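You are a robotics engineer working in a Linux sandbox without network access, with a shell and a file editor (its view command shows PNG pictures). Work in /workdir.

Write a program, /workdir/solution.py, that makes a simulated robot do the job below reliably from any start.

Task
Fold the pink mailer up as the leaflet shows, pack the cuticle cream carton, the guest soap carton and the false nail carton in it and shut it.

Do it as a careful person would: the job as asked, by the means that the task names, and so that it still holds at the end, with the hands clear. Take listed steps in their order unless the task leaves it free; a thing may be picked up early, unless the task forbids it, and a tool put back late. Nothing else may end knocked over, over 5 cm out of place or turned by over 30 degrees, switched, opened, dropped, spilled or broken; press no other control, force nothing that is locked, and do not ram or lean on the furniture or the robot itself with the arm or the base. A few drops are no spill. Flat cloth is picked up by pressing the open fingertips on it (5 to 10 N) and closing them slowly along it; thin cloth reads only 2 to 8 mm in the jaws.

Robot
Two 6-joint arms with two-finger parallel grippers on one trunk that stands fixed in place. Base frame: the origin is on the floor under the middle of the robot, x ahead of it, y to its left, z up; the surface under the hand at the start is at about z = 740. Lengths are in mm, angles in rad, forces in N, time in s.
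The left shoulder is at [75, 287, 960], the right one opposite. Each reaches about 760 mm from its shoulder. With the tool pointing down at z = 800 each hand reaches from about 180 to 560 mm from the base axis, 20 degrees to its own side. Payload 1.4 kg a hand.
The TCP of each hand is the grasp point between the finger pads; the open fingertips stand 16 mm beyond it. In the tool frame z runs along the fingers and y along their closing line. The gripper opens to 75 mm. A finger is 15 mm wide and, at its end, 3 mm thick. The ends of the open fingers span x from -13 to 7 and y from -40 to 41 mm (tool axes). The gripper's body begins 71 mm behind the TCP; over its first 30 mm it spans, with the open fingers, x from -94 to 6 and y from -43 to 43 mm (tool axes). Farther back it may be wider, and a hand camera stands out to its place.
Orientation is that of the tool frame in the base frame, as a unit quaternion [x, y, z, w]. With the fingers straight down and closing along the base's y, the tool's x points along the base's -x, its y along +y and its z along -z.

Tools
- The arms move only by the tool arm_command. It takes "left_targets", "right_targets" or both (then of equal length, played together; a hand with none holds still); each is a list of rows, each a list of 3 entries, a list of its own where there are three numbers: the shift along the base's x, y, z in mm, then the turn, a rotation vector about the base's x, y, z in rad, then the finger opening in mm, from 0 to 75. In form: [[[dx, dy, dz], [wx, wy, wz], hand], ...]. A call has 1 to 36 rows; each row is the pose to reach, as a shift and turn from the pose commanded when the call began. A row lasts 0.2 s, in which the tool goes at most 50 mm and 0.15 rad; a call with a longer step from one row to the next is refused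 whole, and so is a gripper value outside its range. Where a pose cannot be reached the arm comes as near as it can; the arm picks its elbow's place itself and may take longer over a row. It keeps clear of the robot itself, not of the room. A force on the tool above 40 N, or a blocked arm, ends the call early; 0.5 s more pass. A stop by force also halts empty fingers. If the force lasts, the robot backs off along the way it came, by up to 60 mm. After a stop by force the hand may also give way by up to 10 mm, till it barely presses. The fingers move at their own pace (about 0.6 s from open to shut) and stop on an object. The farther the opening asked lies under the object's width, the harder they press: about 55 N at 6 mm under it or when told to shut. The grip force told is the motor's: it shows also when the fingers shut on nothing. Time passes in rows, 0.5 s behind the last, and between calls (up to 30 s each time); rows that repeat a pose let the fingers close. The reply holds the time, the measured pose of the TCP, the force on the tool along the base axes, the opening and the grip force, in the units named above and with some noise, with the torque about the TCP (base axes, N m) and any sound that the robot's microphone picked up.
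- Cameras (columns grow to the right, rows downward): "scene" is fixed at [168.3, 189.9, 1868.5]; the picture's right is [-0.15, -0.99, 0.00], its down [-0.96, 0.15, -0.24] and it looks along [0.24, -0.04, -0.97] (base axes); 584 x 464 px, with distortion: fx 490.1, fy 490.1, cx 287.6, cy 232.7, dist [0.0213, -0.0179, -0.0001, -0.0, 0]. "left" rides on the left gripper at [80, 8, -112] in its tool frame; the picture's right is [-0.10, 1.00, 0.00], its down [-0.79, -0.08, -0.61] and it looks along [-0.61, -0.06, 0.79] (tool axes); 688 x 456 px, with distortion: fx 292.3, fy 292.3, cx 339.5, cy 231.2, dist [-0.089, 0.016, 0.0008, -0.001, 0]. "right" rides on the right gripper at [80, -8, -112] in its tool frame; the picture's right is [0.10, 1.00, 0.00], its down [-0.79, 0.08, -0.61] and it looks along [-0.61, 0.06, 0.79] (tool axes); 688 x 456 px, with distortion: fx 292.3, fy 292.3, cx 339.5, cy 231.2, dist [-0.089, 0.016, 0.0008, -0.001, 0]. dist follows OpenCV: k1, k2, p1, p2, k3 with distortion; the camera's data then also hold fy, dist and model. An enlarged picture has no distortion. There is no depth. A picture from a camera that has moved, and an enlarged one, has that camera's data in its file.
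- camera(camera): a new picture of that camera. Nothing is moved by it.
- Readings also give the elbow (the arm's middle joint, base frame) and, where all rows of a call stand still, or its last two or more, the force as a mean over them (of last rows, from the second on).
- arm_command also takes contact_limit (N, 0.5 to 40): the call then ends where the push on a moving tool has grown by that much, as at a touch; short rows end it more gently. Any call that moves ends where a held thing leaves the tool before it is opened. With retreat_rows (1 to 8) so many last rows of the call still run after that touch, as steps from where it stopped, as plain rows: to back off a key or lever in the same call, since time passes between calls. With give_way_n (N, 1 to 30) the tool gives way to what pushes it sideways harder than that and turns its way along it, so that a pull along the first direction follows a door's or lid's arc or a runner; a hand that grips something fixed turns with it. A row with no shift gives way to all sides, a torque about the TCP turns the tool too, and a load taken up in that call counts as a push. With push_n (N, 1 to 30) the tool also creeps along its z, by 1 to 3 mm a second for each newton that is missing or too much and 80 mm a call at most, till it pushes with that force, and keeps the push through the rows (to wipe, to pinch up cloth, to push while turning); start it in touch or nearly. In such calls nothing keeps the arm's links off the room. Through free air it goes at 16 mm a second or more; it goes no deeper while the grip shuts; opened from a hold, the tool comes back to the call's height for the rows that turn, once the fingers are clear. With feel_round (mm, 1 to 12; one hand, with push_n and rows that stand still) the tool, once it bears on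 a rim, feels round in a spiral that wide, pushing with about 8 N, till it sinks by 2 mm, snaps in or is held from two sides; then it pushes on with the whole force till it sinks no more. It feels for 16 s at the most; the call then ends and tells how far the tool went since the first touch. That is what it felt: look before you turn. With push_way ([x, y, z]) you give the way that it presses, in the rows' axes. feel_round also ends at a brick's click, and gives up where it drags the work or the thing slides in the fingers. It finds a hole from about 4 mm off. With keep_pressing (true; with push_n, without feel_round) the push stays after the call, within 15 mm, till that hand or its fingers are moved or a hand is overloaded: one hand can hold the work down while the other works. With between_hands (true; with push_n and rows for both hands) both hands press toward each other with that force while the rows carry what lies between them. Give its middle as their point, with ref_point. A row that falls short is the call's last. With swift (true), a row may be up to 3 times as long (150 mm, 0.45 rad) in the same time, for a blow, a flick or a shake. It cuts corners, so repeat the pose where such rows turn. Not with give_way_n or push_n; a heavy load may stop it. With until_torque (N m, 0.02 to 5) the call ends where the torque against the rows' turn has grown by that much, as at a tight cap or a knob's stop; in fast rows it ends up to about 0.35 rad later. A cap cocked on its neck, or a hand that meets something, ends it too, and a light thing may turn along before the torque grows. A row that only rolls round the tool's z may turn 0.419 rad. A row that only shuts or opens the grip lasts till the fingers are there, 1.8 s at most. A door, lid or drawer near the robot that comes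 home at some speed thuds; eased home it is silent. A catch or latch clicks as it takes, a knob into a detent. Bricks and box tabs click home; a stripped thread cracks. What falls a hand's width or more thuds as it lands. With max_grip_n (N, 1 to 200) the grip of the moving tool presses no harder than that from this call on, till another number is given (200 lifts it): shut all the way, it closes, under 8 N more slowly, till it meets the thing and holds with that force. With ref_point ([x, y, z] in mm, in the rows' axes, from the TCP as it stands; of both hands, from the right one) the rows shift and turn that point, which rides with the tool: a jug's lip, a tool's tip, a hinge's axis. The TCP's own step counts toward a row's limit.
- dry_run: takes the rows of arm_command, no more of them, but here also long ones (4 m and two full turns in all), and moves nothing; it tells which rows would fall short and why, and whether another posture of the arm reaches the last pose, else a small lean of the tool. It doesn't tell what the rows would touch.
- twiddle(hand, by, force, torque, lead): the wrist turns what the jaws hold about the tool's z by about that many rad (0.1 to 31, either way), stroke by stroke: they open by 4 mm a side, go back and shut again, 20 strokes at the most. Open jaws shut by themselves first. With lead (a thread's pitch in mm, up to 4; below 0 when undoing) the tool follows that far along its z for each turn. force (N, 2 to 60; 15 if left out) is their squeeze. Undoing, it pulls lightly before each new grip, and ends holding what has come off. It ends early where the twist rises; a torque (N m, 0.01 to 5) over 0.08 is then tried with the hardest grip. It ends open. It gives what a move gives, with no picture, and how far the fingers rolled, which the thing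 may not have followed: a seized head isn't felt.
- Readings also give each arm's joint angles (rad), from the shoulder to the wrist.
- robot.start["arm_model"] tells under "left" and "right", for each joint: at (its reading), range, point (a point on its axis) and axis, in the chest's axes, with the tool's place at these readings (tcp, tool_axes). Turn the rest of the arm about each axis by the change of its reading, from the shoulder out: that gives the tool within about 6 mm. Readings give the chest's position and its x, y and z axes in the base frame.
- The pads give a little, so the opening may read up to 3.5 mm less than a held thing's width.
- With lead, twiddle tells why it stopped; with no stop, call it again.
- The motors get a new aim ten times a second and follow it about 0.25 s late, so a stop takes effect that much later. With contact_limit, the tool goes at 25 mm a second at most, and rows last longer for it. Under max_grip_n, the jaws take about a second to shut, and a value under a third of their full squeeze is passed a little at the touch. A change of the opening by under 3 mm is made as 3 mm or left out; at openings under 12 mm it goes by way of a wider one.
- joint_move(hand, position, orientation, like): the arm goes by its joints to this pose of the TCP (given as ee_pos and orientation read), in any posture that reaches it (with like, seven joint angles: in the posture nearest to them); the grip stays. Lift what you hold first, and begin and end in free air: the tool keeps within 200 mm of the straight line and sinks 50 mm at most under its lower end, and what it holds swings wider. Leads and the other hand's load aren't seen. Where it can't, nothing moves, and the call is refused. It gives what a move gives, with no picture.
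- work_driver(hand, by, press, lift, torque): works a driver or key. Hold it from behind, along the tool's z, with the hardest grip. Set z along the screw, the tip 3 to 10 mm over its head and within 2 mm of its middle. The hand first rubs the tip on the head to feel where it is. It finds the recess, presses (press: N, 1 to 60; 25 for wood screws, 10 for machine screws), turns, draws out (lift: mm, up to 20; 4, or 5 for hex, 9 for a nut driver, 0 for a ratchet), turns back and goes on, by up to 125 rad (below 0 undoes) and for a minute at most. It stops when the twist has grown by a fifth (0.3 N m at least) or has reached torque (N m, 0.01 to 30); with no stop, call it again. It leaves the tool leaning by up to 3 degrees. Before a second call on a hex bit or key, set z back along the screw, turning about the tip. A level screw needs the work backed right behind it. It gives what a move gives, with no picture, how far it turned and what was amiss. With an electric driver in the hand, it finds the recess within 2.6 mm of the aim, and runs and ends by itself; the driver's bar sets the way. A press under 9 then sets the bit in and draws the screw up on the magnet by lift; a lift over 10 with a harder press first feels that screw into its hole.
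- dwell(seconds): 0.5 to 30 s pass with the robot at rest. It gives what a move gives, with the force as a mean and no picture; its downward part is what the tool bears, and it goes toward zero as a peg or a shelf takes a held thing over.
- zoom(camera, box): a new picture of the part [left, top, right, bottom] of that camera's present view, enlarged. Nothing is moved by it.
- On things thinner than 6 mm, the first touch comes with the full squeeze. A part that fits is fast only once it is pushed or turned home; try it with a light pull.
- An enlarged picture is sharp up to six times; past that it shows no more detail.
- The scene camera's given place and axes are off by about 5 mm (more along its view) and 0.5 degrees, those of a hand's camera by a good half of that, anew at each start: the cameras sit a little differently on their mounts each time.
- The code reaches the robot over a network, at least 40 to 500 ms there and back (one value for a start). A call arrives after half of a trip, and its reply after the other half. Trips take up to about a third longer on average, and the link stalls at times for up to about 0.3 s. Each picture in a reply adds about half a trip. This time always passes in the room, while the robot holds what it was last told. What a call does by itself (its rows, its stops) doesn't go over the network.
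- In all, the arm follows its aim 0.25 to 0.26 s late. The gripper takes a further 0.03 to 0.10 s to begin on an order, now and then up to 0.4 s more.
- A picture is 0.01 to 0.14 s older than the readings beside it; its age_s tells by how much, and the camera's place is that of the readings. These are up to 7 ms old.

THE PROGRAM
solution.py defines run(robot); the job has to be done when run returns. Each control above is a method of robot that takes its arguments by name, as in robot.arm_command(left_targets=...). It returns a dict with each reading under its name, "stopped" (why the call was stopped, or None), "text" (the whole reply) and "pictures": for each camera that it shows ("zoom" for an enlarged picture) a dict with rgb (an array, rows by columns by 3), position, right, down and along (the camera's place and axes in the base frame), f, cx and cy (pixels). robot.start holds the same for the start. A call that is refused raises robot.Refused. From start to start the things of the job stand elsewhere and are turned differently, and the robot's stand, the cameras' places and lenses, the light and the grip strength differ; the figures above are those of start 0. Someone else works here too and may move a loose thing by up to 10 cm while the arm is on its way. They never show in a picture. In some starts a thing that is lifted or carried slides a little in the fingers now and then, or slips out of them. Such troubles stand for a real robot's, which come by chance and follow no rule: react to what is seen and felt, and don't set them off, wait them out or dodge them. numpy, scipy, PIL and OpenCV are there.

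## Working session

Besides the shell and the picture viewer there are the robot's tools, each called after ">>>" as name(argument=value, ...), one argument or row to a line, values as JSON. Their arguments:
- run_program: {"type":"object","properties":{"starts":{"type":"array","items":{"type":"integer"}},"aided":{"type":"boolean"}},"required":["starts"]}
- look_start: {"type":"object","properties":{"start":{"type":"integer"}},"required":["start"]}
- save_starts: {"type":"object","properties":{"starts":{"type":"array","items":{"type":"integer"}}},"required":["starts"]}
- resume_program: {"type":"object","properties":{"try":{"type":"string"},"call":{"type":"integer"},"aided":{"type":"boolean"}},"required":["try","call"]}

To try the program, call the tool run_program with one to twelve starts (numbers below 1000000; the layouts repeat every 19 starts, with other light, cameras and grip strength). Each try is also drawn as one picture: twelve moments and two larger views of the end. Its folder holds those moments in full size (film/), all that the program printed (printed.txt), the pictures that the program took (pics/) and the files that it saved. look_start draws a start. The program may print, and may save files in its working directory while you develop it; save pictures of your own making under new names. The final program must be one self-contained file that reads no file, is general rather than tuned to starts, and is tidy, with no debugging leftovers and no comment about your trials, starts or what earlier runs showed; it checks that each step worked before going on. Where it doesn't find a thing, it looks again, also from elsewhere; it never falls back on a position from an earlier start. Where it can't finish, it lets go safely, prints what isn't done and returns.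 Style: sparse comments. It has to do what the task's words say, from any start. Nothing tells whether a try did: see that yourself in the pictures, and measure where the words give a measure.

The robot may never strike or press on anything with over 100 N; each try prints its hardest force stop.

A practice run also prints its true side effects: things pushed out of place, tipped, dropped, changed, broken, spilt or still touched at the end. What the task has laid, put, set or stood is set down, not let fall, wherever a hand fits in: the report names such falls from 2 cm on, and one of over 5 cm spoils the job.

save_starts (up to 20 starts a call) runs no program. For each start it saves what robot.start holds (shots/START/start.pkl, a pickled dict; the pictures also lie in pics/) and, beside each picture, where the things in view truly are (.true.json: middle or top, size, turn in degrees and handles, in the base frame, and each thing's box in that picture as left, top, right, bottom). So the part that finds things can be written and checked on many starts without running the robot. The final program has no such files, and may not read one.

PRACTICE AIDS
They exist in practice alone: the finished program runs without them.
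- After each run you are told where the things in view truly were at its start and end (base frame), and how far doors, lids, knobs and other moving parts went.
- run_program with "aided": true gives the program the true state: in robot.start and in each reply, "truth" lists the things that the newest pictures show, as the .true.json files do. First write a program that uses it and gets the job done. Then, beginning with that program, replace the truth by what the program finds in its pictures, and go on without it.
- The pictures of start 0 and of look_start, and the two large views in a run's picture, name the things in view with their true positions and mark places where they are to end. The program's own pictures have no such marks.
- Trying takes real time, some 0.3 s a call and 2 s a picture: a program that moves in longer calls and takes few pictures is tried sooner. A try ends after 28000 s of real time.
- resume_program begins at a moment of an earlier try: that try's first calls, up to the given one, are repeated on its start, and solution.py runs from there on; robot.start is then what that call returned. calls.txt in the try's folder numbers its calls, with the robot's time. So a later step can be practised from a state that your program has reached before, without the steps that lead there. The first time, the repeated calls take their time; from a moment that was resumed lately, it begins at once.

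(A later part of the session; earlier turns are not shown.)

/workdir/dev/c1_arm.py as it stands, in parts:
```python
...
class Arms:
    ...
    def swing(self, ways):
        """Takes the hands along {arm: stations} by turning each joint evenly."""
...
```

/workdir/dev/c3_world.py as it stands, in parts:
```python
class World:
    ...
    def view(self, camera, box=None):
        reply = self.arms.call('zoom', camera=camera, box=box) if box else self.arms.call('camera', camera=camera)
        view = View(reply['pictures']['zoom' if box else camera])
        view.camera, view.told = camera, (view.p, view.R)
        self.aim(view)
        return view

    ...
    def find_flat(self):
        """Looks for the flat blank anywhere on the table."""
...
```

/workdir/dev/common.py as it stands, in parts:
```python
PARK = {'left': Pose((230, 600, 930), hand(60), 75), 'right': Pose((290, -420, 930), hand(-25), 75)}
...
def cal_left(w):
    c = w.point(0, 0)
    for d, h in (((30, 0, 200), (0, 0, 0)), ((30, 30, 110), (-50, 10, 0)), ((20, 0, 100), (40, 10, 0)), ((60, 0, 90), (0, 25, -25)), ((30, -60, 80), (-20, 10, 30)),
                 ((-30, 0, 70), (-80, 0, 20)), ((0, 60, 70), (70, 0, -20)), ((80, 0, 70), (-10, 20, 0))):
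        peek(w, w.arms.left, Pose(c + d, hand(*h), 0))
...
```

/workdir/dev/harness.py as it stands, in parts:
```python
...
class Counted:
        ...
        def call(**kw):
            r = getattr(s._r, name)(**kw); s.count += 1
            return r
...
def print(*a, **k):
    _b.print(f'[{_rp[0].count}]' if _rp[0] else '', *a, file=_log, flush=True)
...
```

```bash
cd /workdir && cat dev/dbg.py dev/lg.sh dev/tr.sh dev/pv.sh dev/mont.py; ls runs | tail -12; cat tmp/chk.py
```

```text
import pickle, time
np.set_printoptions(precision=1, suppress=True, linewidth=200)
TRUTH = {}
PICS = []


def truth_of(reply):
    fresh = []
    for t in reply.get('truth') or []:
        if 'top' not in t:
            n = t['name'].replace('pink mailer ', '')
            TRUTH[n] = t
            fresh.append(n)
    return fresh


SHORT = {'front wall': 'front', 'back wall': 'back', 'lid': 'lid', 'tuck flap': 'flap'}
for _s, _S in (('left', 'L'), ('right', 'R')):
    SHORT.update({_s + ' front ear': 'fear' + _S, _s + ' back ear': 'bear' + _S, _s + ' lid wing': 'wing' + _S,
                  _s + ' outer wall': 'outer' + _S, _s + ' wall top': 'top' + _S, _s + ' inner wall': 'inner' + _S})


def snap(w, cam, name, box=None):
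    r = w.arms.call('zoom', camera=cam, box=box) if box else w.arms.call('camera', camera=cam)
    p = r['pictures']['zoom' if box else cam]
    fresh = truth_of(r)
    if name:
        cv2.imwrite(name + '.png', np.ascontiguousarray(p['rgb'][:, :, ::-1]))
    if cam == 'scene' and not box:
        w.scene = View(p)
    return fresh


def zoomat(w, P, rad, name=None):
    if not hasattr(w, 'scene'):
        snap(w, 'scene', None)
    u, v = w.scene.project(np.array(P, float))
    k = w.scene.f[0] * rad / np.linalg.norm(P - w.scene.p)
    return snap(w, 'scene', name, [int(max(0, u - k * 1.26)), int(max(0, v - k)), int(min(584, u + k * 1.26)), int(min(464, v + k))])


def angles(fresh):
    m = TRUTH.get('pink mailer', {})
    return f"{m.get('centre')} yaw {m.get('yaw', 0) + 90} tilt {m.get('tilt')} | " + ' '.join(
        SHORT.get(n, n) + '=%.1f' % TRUTH[n]['now'] for n in sorted(fresh) if abs(TRUTH[n].get('now', 0)) >= 0.5)


def show(w, tag, *arms):
    for a in arms:
        n = a.now()
        loc = (n.tip - w.point(0, 0)) @ rz(w.place[2])
        print(tag, a.name[0], 'tip', loc, 'err', (n.tip - a.goal.tip) @ rz(w.place[2]), 'F', a.felt @ rz(w.place[2]), 'g', a.opening)


#!/bin/bash
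# lg.sh [from_call]: log of the newest run; TRUE/SYNC lines show only what changed
d=$(ls -dt /workdir/runs/*/ | head -1); echo $d
python3 - "$d" "${1:-0}" <<'P'
import sys,re
last={};pose=None
for l in open(sys.argv[1]+'log.txt'):
    m=re.match(r'\[(\d+)\]',l); c=int(m[1]) if m else 0; l=re.sub(r' +',' ',l.rstrip())
    if '|' in l and ('TRUE' in l or 'SYNC' in l):
        a,b=l.split('|'); p=a.split(' ',2)[2]; out=[]
        for k,v in re.findall(r'(\S+)=(\S+)',b):
            if abs(float(v)-last.get(k,0))>=0.8: out.append(f'{k}={float(v):.0f}'); last[k]=float(v)
        l=f'[{c}]   '+(p.replace('.0','') if p!=pose else '')+' '.join(out); pose=p
        if l.endswith('   '): continue
    if l.endswith('[]'): l=l[:-2]
    if c>=int(sys.argv[2]) and len(l)>7: print(l[:220])
P
tail -3 $d/printed.txt 2>/dev/null | cut -c1-200
#!/bin/bash
# tr.sh from to [run]: per-call trace
d=$(ls -dt /workdir/runs/${3}*/ | head -1); awk -F'[][]' -v a=$1 -v b=$2 '$2>=a&&$2<=b' $d/trace.txt | tr -s ' ' | sed 's/\[ /[/g; s/ \]/]/g' | cut -c1-170
#!/bin/bash
# pv.sh from_call cols width globs: log + montage of newest run
cd /workdir; dev/lg.sh $1; shift; python3 dev/mont.py $(ls -dt runs/*/ | head -1) "$@"
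import sys,cv2,numpy as np,glob,os
# usage: mont.py dir cols width names...
d=sys.argv[1]; cols=int(sys.argv[2]); W=int(sys.argv[3]); fs=[]
for n in sys.argv[4:]: fs+=sorted(glob.glob(os.path.join(d,n+'.png')))
ims=[]
for f in fs:
    im=cv2.imread(f); H=int(W*0.73); k=min(W/im.shape[1],H/im.shape[0]); im=cv2.resize(im,None,fx=k,fy=k,interpolation=cv2.INTER_AREA if k<1 else cv2.INTER_CUBIC)
    o=np.zeros((H,W,3),np.uint8); o[:im.shape[0],:im.shape[1]]=im[:H,:W]; cv2.putText(o,os.path.basename(f)[:-4],(4,16),0,0.55,(0,255,0),2); ims.append(o)
if not ims: cv2.imwrite('/workdir/tmp/a.png',np.zeros((8,8,3),np.uint8)); sys.exit('no pictures')
while len(ims)%cols: ims.append(ims[0]*0)
cv2.imwrite('/workdir/tmp/a.png',np.vstack([np.hstack(ims[i:i+cols]) for i in range(0,len(ims),cols)]))
074_start0
075_start0
076_start0
077_start0
078_start0
079_start0
080_start0
081_start0
082_start0
083_start0
084_start0
085_start0
# offline reach check: chk.py eN [site] [first stage]
import sys
exec(open('tmp/load.py').read())
for _f in ('dev/common.py','dev/ops.py',f'dev/{sys.argv[1]}.py'): exec(compile(open(_f).read(),_f,'exec'))
exec(open('tmp/clear.py').read())
NEAR={};BAD={}
def _move(self, paths, speed=35, **o):
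    for arm, path in paths.items():
        at=arm.goal
        for p in path:
            n=int(np.linalg.norm(p.tip-at.tip)/12)+1
            for i in range(n):
                m=at.toward(p,(i+1)/n)
                for k,d in clearance(W,arm,m,A.right if arm is A.left else A.left).items():
                    if d<6 and d<NEAR.get((arm.name[0],*k),(99,))[0]: NEAR[arm.name[0],*k]=(d,((m.tip-W.point(0,0))@rz(W.place[2])).round())
            at=p
            q=arm.joints(p); s=arm.chain.slack(q)
            lim=arm.chain.limits.copy(); lim[2,1]-=0.22; m=np.minimum(q-lim[:,0],lim[:,1]-q); k=(arm.name[0],speed<30)
            if m.min()<min(0.1 if speed<30 else 0.03,BAD.get(k,(9,))[0]): BAD[k]=(m.min(),m.argmin()+1,((p.tip-W.point(0,0))@rz(W.place[2])).round())
        arm.goal=path[-1]; arm.q=arm.joints(arm.goal); arm.felt=UP*10
    return True
Arms.land=lambda s,a,p,n:(_move(s,{a:[p.but(force=-UP*n)]}),0)[1]; Arms.move=_move; Arms.track=lambda s,a,p,*x,**k:_move(s,{a:p}); Arms.settle=lambda *a,**k:None
A=Arms(Fake(0)); W=World(A); W.place[:]=eval(sys.argv[2]); A.left.goal=Pose(W.point(-27,85,34),W.hand(0,18),9) if len(sys.argv)>4 else PARK['left']; A.left.q=A.left.joints(A.left.goal); A.right.goal=PARK['right']; W.memo={}
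sound=sync=show=see=tell=lambda *a,**k:None
Arms.reply={"text":""}
import json
for _t in json.load(open('shots/0/pics/000_scene.true.json'))['things']:
    if 'centre' in _t: TRUTH[_t['name']]=_t
snap=lambda *a:0; Arms.call=lambda *a,**k:0
names=[f.__name__ for f in STAGES]
_a,_,_b=sys.argv[3].partition(':')
for f in STAGES[names.index(_a):names.index(_b)+1 if _b else None]:
    print('==',f.__name__)
    true=lambda n:{'back':{'back1':34,'back2':68}.get(f.__name__,88),'front':18 if f.__name__=='front' else 88,'outerL':40,'outerR':40,'topL':18,'topR':18,'innerL':20,'innerR':20,'fearR':88,'wingL':90,'bearR':88,'lid':-17,'flap':60,'fearL':88,'bearL':88}.get(n,0)
    for k,v in globals().get('STATE',{}).get(f.__name__,{}).items(): W.angles[BLANK.index[k]]=v
    f(W,A,A.left,A.right)
    for k,v in BAD.items(): print('  !!',k[0],'slow' if k[1] else 'fast','slack %.2f j%d at %s'%v)
    BAD.clear()
    if NEAR: print('  near:','; '.join(f"{'/'.join(k)} {d:.0f} at {p}".replace('.','') for k,(d,p) in NEAR.items() if not (k[1]=='finger' and k[2] in globals().get('TOUCH',{}).get(f.__name__,'')))); NEAR.clear()
```

```bash
cd /workdir && d=$(ls -d runs/078* | head -1); ls $d $d/pics | head -150 | tr '\n' ' '; echo; head -c 9000 $d/log.txt; ls -la --time-style=full-iso $d | head -60 | awk '{print $7,$9}' | sort | tr '\n' ' '
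```

```text
runs/078_start0: bearR0.png bearR1.png bearRz.png calls.txt carried.png ear_rb.ck ear_rf.ck end.ck fearR0.png fearR1.png fearRz.png film film.png log.txt m.png move_right.ck p1.png p2.png p3.png peel22.png peel31.png peel_right.ck pics printed.txt r0.png r1.png r2.png r3.png r4.png r5.png r70.png r71.png r91.png r92.png raise_right.ck roll_right.ck seat_left.ck seat_right.ck solution.py y.png z.png  runs/078_start0/pics: 455_left.json 455_left.png 458_left.json 458_left.png 460_left.json 460_left.png 471_left.json 471_left.png 473_left.json 473_left.png 485_left.json 485_left.png 492_left.json 492_left.png 494_scene.json 494_scene.png 495_zoom.json 495_zoom.png 501_right.json 501_right.png 514_right.json 514_right.png 516_zoom.json 516_zoom.png 517_zoom.json 517_zoom.png 522_left.json 522_left.png 524_zoom.json 524_zoom.png 529_right.json 529_right.png 542_right.json 542_right.png 544_zoom.json 544_zoom.png 545_zoom.json 545_zoom.png 560_right.json 560_right.png 564_right.json 564_right.png 567_right.json 567_right.png 568_zoom.json 568_zoom.png 586_right.json 586_right.png 588_right.json 588_right.png 591_right.json 591_right.png 592_zoom.json 592_zoom.png 598_right.json 598_right.png 600_right.json 600_right.png 602_right.json 602_right.png 605_right.json 605_right.png 607_right.json 607_right.png 609_right.json 609_right.png 612_right.json 612_right.png 614_right.json 614_right.png 628_right.json 628_right.png 630_right.json 630_right.png 633_zoom.json 633_zoom.png 
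[402] == seat_left
[403] low l tip [-19.7  78.1  16.1] err [-1.7 -3.9  0.1] F [-0.5  0.5  2.9] g 25.8
[404] pinch l tip [-19.8  84.   16.3] err [-1.8 -1.   0.3] F [1.6 1.2 7.1] g 8.7
[405]    TRUE [362.0, 262.0, 741.0] yaw -17.0 tilt 0 | back=90.9 front=91.2 fearL=89.5 innerL=110.6 wingL=0.9 outerL=90.0 topL=69.5 bearR=-42.5 fearR=-40.5
[406] down l tip [-20.   83.9  14.9] err [-2.  -1.1  0.9] F [-3.2  0.4 26.9] g 8.7
[407]    TRUE [362.0, 262.0, 741.0] yaw -17.0 tilt 0 | back=90.9 front=91.2 fearL=89.5 innerL=109.2 wingL=0.9 outerL=90.0 topL=70.9 bearR=-42.5 fearR=-40.5
[417] top l tip [-7.8 84.9 68.8] err [-2.   0.2 -0.3] F [ 0.4 -0.6  1. ] g 0.0
[418]    TRUE [362.0, 262.0, 741.0] yaw -17.0 tilt 0 | back=89.5 front=88.6 fearL=89.4 innerL=98.4 wingL=0.9 outerL=89.6 topL=80.8 bearR=-42.5 fearR=-40.5
[419] top l tip [-7.8 85.1 67.7] err [-2.   0.4  0.6] F [ 0.6  0.9 18.5] g 0.0
[420]    TRUE [362.0, 262.0, 741.0] yaw -17.0 tilt 0 | back=89.5 front=88.7 fearL=89.4 innerL=84.6 wingL=0.9 outerL=89.6 topL=94.8 bearR=-42.5 fearR=-40.5
[430] grabbed l tip [-25.6  86.   33.7] err [ 1.4  1.  -0.3] F [-0.5  0.3  3.2] g 9.1
[431]    TRUE [362.0, 262.0, 741.0] yaw -17.0 tilt 0 | back=89.5 front=88.7 fearL=89.5 innerL=85.8 wingL=0.9 outerL=89.7 topL=94.6 bearR=-42.5 fearR=-40.5
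[433] == move_right
[438]    TRUE [396.0, 226.0, 753.0] yaw 28.0 tilt 1 | back=89.5 front=88.7 fearL=89.4 innerL=85.8 wingL=0.9 outerL=89.6 topL=94.6 lid=-1.1 bearR=-42.5 fearR=-40.5
[439] set l tip [-29.9  87.   32.8] err [-4.2  1.2 -1. ] F [-1.2  0.7 26. ] g 9.1
[441]    SYNC [395.0, 226.0, 741.0] yaw 28.0 tilt 0 | back=89.5 front=88.7 fearL=89.5 innerL=85.8 wingL=0.9 outerL=89.9 topL=94.6 lid=-1.1 bearR=-42.5 fearR=-40.5
[441] == ear_rf
[443] arrived r tip [-109.8 -109.6   20.9] err [-5.7 -1.6  2. ] F [-2.3 -2.   3.3] g 0.0
[446] settled r tip [-103.8 -107.9   19.6] err [0.3 0.1 0.7] F [-2.6 -0.9  2.9] g 0.0
[447]    TRUE [395.0, 226.0, 741.0] yaw 28.0 tilt 0 | back=89.5 front=88.7 fearL=89.5 innerL=85.9 wingL=0.9 outerL=90.0 topL=94.6 lid=-1.1 fearR=-40.5
[459] fearR r tip [-38.7 -51.2  23.7] err [-0.6  1.2  0.3] F [-2.7 -3.3  1.9] g 0.0
[460]    TRUE [394.0, 225.0, 742.0] yaw 27.0 tilt 0 | back=89.5 front=88.6 fearL=89.5 innerL=85.9 wingL=0.9 outerL=90.0 topL=94.5 bearR=-42.5 fearR=164.2
[462]    TRUE [394.0, 225.0, 741.0] yaw 27.0 tilt 0 | back=89.5 front=88.6 fearL=89.5 innerL=85.9 wingL=0.9 outerL=90.0 topL=94.5 fearR=91.7
[463]    SYNC [394.0, 225.0, 741.0] yaw 27.0 tilt 0 | back=89.5 front=88.6 fearL=89.5 innerL=85.9 wingL=0.9 outerL=90.0 topL=94.5 fearR=91.7
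[463] == ear_rb
[467]    TRUE [356.0, 236.0, 753.0] yaw 16.0 tilt 0 | back=89.5 front=88.6 fearL=89.4 innerL=86.0 wingL=0.9 outerL=89.6 topL=94.4 lid=-1.1 wingR=0.8
[468] set l tip [-28.7  84.6  32.6] err [-2.2 -0.3 -0.3] F [-1.3  0.9 25.2] g 9.1
[469]    SYNC [354.0, 235.0, 742.0] yaw 16.0 tilt 0 | back=89.5 front=88.7 fearL=89.5 innerL=85.9 wingL=0.9 outerL=89.9 topL=94.5 lid=-1.1 wingR=0.8
[471] arrived r tip [ 102.2 -106.5   20.7] err [-1.7  1.5  0.5] F [-5.5 -1.4  2.4] g 0.0
[473] settled r tip [ 103.5 -108.    20.3] err [-0.4  0.   0.1] F [0.2 0.4 1. ] g 0.0
[474]    TRUE [354.0, 235.0, 742.0] yaw 16.0 tilt 0 | front=88.7 bearL=89.5 fearL=89.5 innerL=85.9 wingL=0.9 outerL=89.9 topL=94.5 bearR=-42.5 wingR=0.8
[486] bearR r tip [ 41.2 -53.7  26.9] err [ 5.7 -1.1  3.9] F [-0.3 -0.6 -0.3] g 0.0
[487]    TRUE [354.0, 235.0, 742.0] yaw 16.0 tilt 0 | back=89.7 front=88.7 fearL=89.5 innerL=85.9 outerL=89.9 topL=94.6 lid=-1.1 bearR=169.3 fearR=95.7 wingR=0.8
[489]    TRUE [354.0, 235.0, 742.0] yaw 16.0 tilt 0 | front=88.6 fearL=89.5 innerL=85.9 wingL=0.9 outerL=89.9 topL=94.6 bearR=93.4 fearR=91.7
[490]    SYNC [354.0, 235.0, 742.0] yaw 16.0 tilt 0 | front=88.6 fearL=89.5 innerL=85.9 wingL=0.9 outerL=89.9 topL=94.6 bearR=93.4 fearR=91.7
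[490] == peel_right
[501] land -1.9880512067968539
[501] landed r tip [ -15.8 -150.8    1.4] err [-4.6 -1.4 -2.2] F [-0.  5.  9.] g 74.5
[502] shut r tip [ -14.9 -154.     0.3] err [-3.7 -4.5 -3.3] F [-1.9 -0.4 15.4] g 60.4
[503] peeled r tip [ -15.  -151.6   -1. ] err [-3.8 -2.2 -5.5] F [-3.1 -1.4 19.9] g 55.9
[504]    TRUE [354.0, 235.0, 742.0] yaw 16.0 tilt 0 | front=88.7 fearL=89.5 innerL=85.9 wingL=0.8 outerL=89.9 topL=94.6 bearR=93.4 fearR=91.7 innerR=21.4
[506] shut r tip [ -15.3 -155.    -0.4] err [-4.1 -5.5 -4. ] F [-1.1 -1.2 19.5] g 55.1
[507] peeled r tip [ -15.2 -151.9   -0.9] err [-4.  -2.5 -5.6] F [-1.4 -2.1 18.1] g 54.3
[508]    TRUE [354.0, 235.0, 742.0] yaw 16.0 tilt 0 | front=88.7 fearL=89.5 innerL=85.9 wingL=0.8 outerL=89.9 topL=94.6 bearR=93.4 fearR=91.7 innerR=30.5
[511]    TRUE [354.0, 235.0, 742.0] yaw 16.0 tilt 0 | back=89.7 front=88.7 bearL=89.5 fearL=89.5 innerL=85.8 wingL=0.8 outerL=89.9 topL=94.6 innerR=8.7 topR=-1.5
[512]    SYNC [354.0, 235.0, 742.0] yaw 16.0 tilt 0 | back=89.7 front=88.7 bearL=89.5 fearL=89.5 innerL=85.8 wingL=0.8 outerL=89.9 topL=94.6 innerR=8.7 topR=-1.5
[512] == raise_right
[523] land -2.926115630694426
[527] in r tip [ -16.3 -213.3    1.5] err [-4.3  0.9 -0.5] F [-3.5 -4.5  1.6] g 51.7
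[528] raised r tip [-12.4 -72.7 114.2] err [-0.4  0.9  1.5] F [-2.1 -2.3  0.1] g 17.5
[529]    TRUE [355.0, 235.0, 742.0] yaw 16.0 tilt 0 | front=88.7 fearL=89.5 innerL=85.8 wingL=0.8 outerL=89.9 topL=94.6 fearR=91.7 innerR=21.1 wingR=0.8 outerR=84.9 topR=7.7
[530] over r tip [-15.8 -35.3  67.8] err [-3.8 -0.1 -1.4] F [-0.6 -0.2  3.3] g 17.5
[531]    TRUE [355.0, 235.0, 741.0] yaw 16.0 tilt 0 | front=88.7 fearL=89.5 innerL=85.8 outerL=89.9 topL=94.6 lid=-1.0 bearR=93.4 fearR=91.7 innerR=35.4 outerR=87.7 topR=59.9
[534]    TRUE [355.0, 235.0, 741.0] yaw 16.0 tilt 0 | back=89.7 front=88.7 bearL=89.5 fearL=89.5 innerL=85.8 wingL=0.8 outerL=89.9 topL=94.6 innerR=15.6 wingR=0.8 topR=27.8
[535]    SYNC [355.0, 235.0, 741.0] yaw 16.0 tilt 0 | back=89.7 front=88.7 bearL=89.5 fearL=89.5 innerL=85.8 wingL=0.8 outerL=89.9 topL=94.6 innerR=15.6 wingR=0.8 topR=27.8
[535] == roll_right
[541]    TRUE [355.0, 235.0, 741.0] yaw 16.0 tilt 0 | front=88.8 bearL=89.5 fearL=89.5 innerL=85.8 wingL=0.8 outerL=89.9 topL=94.6 fearR=91.7 innerR=15.6 outerR=41.9 topR=27.8
[542] roll r tip [-14.9 -64.3  92. ] err [-2.9  0.9  4.1] F [-2.8 -3.1  1.1] g 44.5
[543]    TRUE [355.0, 235.0, 742.0] yaw 16.0 tilt 0 | front=88.8 fearL=89.5 innerL=85.8 outerL=89.9 topL=94.6 bearR=93.4 fearR=91.7 innerR=16.8 wingR=0.8 outerR=88.4 topR=30.1
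[544] roll r tip [-13.5 -50.5  74.7] err [-1.5  4.4  2.9] F [-2.7 -2.1  2.7] g 41.8
[545]    TRUE [355.0, 235.0, 741.0] yaw 16.0 tilt 0 | front=88.8 fearL=89.5 innerL=85.8 outerL=89.9 topL=94.6 bearR=93.4 fearR=91.7 innerR=25.2 wingR=0.8 outerR=90.4 topR=52.3
[546] roll r tip [-12.7 -50.7  55.4] err [-0.7  5.6  2.6] F [-2.9 -3.9  2.9] g 35.7
[547]    TRUE [355.0, 235.0, 741.0] yaw 16.0 tilt 0 | front=88.8 fearL=89.5 innerL=85.8 outerL=89.9 topL=94.6 bearR=93.4 fearR=92.0 innerR=31.2 wingR=0.8 outerR=90.4 topR=79.7
[548] roll r tip [-12.  -58.5  40. ] err [0.  6.  5.1] F [-4.  -7.3  4.4] g 26.2
[549]    TRUE [355.0, 235.0, 741.0] yaw 16.0 tilt 0 | front=88.8 fearL=89.5 innerL=85.8 outerL=89.9 topL=94.6 bearR=93.1 fearR=92.0 innerR=42.4 wingR=0.8 outerR=90.4 topR=99.3
[550] roll r tip [-11.9 -68.5  37. ] err [0.1 7.1 6.2] F [ 1.7 -0.6  8.1] g 17.1
[551]    TRUE [355.0, 235.0, 741.0] yaw 16.0 tilt 0 | front=88.8 fearL=89.5 innerL=85.8 outerL=89.9 topL=94.6 bearR=92.6 fearR=91.7 innerR=62.3 wingR=0.8 outerR=90.1 topR=97.6
[551] == seat_right
[552] low r tip [-11.  -75.7  20.8] err [1.  6.3 4.8] F [-0.8  0.4  2.9] g 25.8
[553] pinch r tip [-10.5 -79.2  19.7] err [1.5 5.8 3.7] F [-4.3 -4.1  1.1] g 19.0
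[554]    TRUE [355.0, 235.0, 742.0] yaw 16.0 tilt 0 | front=88.8 fearL=89.5 innerL=85.8 outerL=90.0 topL=94.6 bearR=89.4 fearR=89.4 innerR=81.4 wingR=0.8 outerR=89.0 topR=84.9
[555] down r tip [-13.  -79.3  18.6] err [-1.   5.7  4.6] F [-2.2 -0.6 23.3] g 18.2
[556]    TRUE [355.0, 235.0, 741.0] yaw 16.0 tilt 0 | front=88.8 fearL=89.5 innerL=85.8 outerL=89.9 topL=94.6 bearR=89.4 fearR=89.4 innerR=84.7 wingR=0.8 outerR=89.0 topR=82.7
[569] top r tip [ -0.9 -83.4  64.1] err [-1.2  0.3 -2.2] F [ 0.1  3.3 15. ] g 0.0
[570]    TRUE [355.0, 235.0, 741.0] yaw 16.0 tilt 0 | front=88.8 fearL=89.5 innerL=85.9 outerL=90.0 topL=94.5 bearR=89.2 fearR=89.5 innerR=54.0 wingR=0.8 outerR=47.5 topR=65.7
[571] top r tip [ -1.6 -84.1  63.1] err [-2.  -0.4 -1.2] F [-2.2  0.9 22.3] g 0.0
[572]    TRUE [355.0, 235.0, 741.0] yaw 16.0 tilt 0 | front=88.9 fearL=89.5 innerL=85.9 outerL=90.0 topL=94.5 bearR=89.1 fearR=89.5 innerR=54.0 wingR=0.8 outerR=47.4 topR=65.7
[575]    SYNC [355.0, 235.0, 742.0] yaw 16.0 tilt 0 | back=89.7 front=88.9 fearL=89.5 innerL=85.9 wingL=0.8 outerL=90.0 topL=94.5 lid=-1.0 innerR=46.9 wingR=0.8
  00:00:00.000000000 calls.txt 00:00:00.000000000 film.png 16:15:02.491835850 solution.py 16:15:02.780153316 printed.txt 16:15:03.750623680 seat_left.ck 16:16:10.609121301 move_right.ck 16:16:28.028762151 m.png 16:16:28.035465025 ear_rf.ck 16:16:45.312762880 fearR0.png 16:17:12.428764023 fearR1.png 16:17:20.296764355 fearRz.png 16:17:21.469043544 ear_rb.ck 16:17:31.712764837 carried.png 16:17:47.720765512 bearR0.png 16:18:14.472766640 bearR1.png 16:18:22.652766985 bearRz.png 16:18:23.761463549 peel_right.ck 16:18:58.888768514 peel22.png 16:19:15.208769202 peel31.png 16:19:25.972769656 z.png 16:19:25.979800361 raise_right.ck 16:20:09.048771473 p1.png 16:20:16.416771784 p2.png 16:20:29.664772342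 p3.png 16:20:30.866477912 roll_right.ck 16:20:44.088772951 r0.png 16:20:54.032773370 r1.png 16:20:59.540773603 r2.png 16:21:03.884773786 r3.png 16:21:08.224773969 r4.png 16:21:12.068774131 r5.png 16:21:12.074112786 seat_right.ck 16:21:23.788774625 r70.png 16:21:28.736774834 r71.png 16:21:58.800776102 r91.png 16:22:02.068776240 r92.png 16:22:09.475268432 pics 16:22:09.488776553 log.txt 16:22:09.488776553 y.png 16:22:09.495551927 end.ck 16:22:46.908778131 film 16:22:46.932778132 . 18:10:09.221049857 .. 
```

```bash
cd /workdir && python3 - <<'P'
import cv2,numpy as np
fs=['runs/078_start0/fearR0.png','runs/078_start0/p3.png','runs/078_start0/r0.png','runs/083_start0/k2g.png']
import os,glob
print([os.path.exists(f) for f in fs]); print(sorted(os.path.basename(f) for f in glob.glob('runs/083_start0/*.png')))
ims=[cv2.imread(f) for f in fs]
cv2.imwrite('tmp/a.png',np.vstack([np.hstack(ims[:2]),np.hstack(ims[2:])]))
P
cat runs/078_start0/pics/501_right.json | head -c 900; head -5 runs/078_start0/calls.txt | cut -c1-250; cat tmp/load.py
```

```text
[True, True, True, True]
['carried.png', 'film.png', 'flap0.png', 'flap1.png', 'flap2.png', 'k0c.png', 'k0f.png', 'k0g.png', 'k1c.png', 'k1f.png', 'k1g.png', 'k2c.png', 'k2f.png', 'k2g.png', 'k3c.png', 'k3f.png', 'k3g.png', 'k4c.png', 'w1.png', 'w2.png', 'wingR0.png', 'wingR1.png', 'wingR2.png', 'wingR3.png', 'wingR4.png']
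{"position": [242.7, -13.1, 805.6], "right": [-0.4283, 0.6374, 0.6406], "down": [0.4922, -0.4301, 0.7569], "along": [0.7579, 0.6394, -0.1295], "f": 292.3, "cx": 339.5, "cy": 231.2, "fy": 292.3, "dist": [-0.089, 0.016, 0.0008, -0.001, 0], "model": "radial", "age_s": 0.082}1 4.7 s arm_command
2 5.0 s camera
3 9.2 s arm_command
4 10.2 s arm_command
5 10.4 s camera
import glob
for _f in sorted(glob.glob('/workdir/dev/c[0-9]_*.py'))+['/workdir/dev/dbg.py']: exec(compile(open(_f).read(),_f,'exec'))
class Fake:
    def __init__(s,n=0): s.start=pickle.load(open(f'/workdir/shots/{n}/start.pkl','rb'))
    def camera(s,camera): return s.start
```

View /workdir/tmp/a.png

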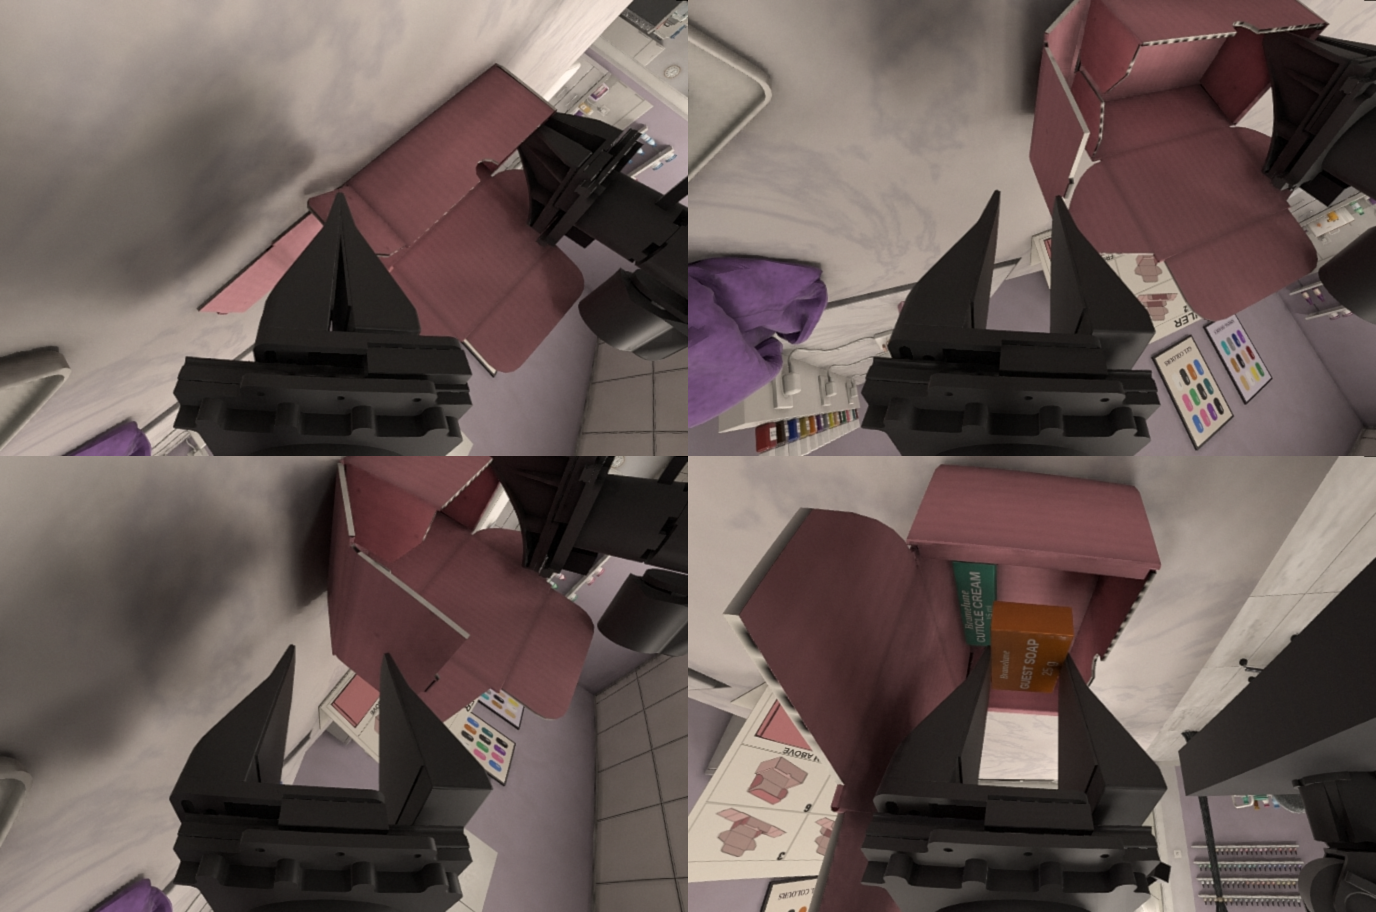

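```bash
cd /workdir && cat > dev/e30.py <<'P'
def timing(w, A, L, R):
    t=time.time(); print('t0', time.strftime('%X'))
    A.swing({L: PARK['left'], R: PARK['right']}); print('t', time.time()-t)
    w.find_flat(); print('t', time.time()-t)
    cal_left(w); print('t', time.time()-t, A.reply.get('time_s'), time.process_time())
    for k in range(3): w.view('left'); print('pic', time.time()-t)
    for k in range(3): w.view('scene'); print('scene', time.time()-t)
    A.call('dwell', seconds=10); print('dwell', time.time()-t, time.strftime('%X'))
STAGES = timing,
P
dev/mk.sh e30
```

```text
(no output)
```

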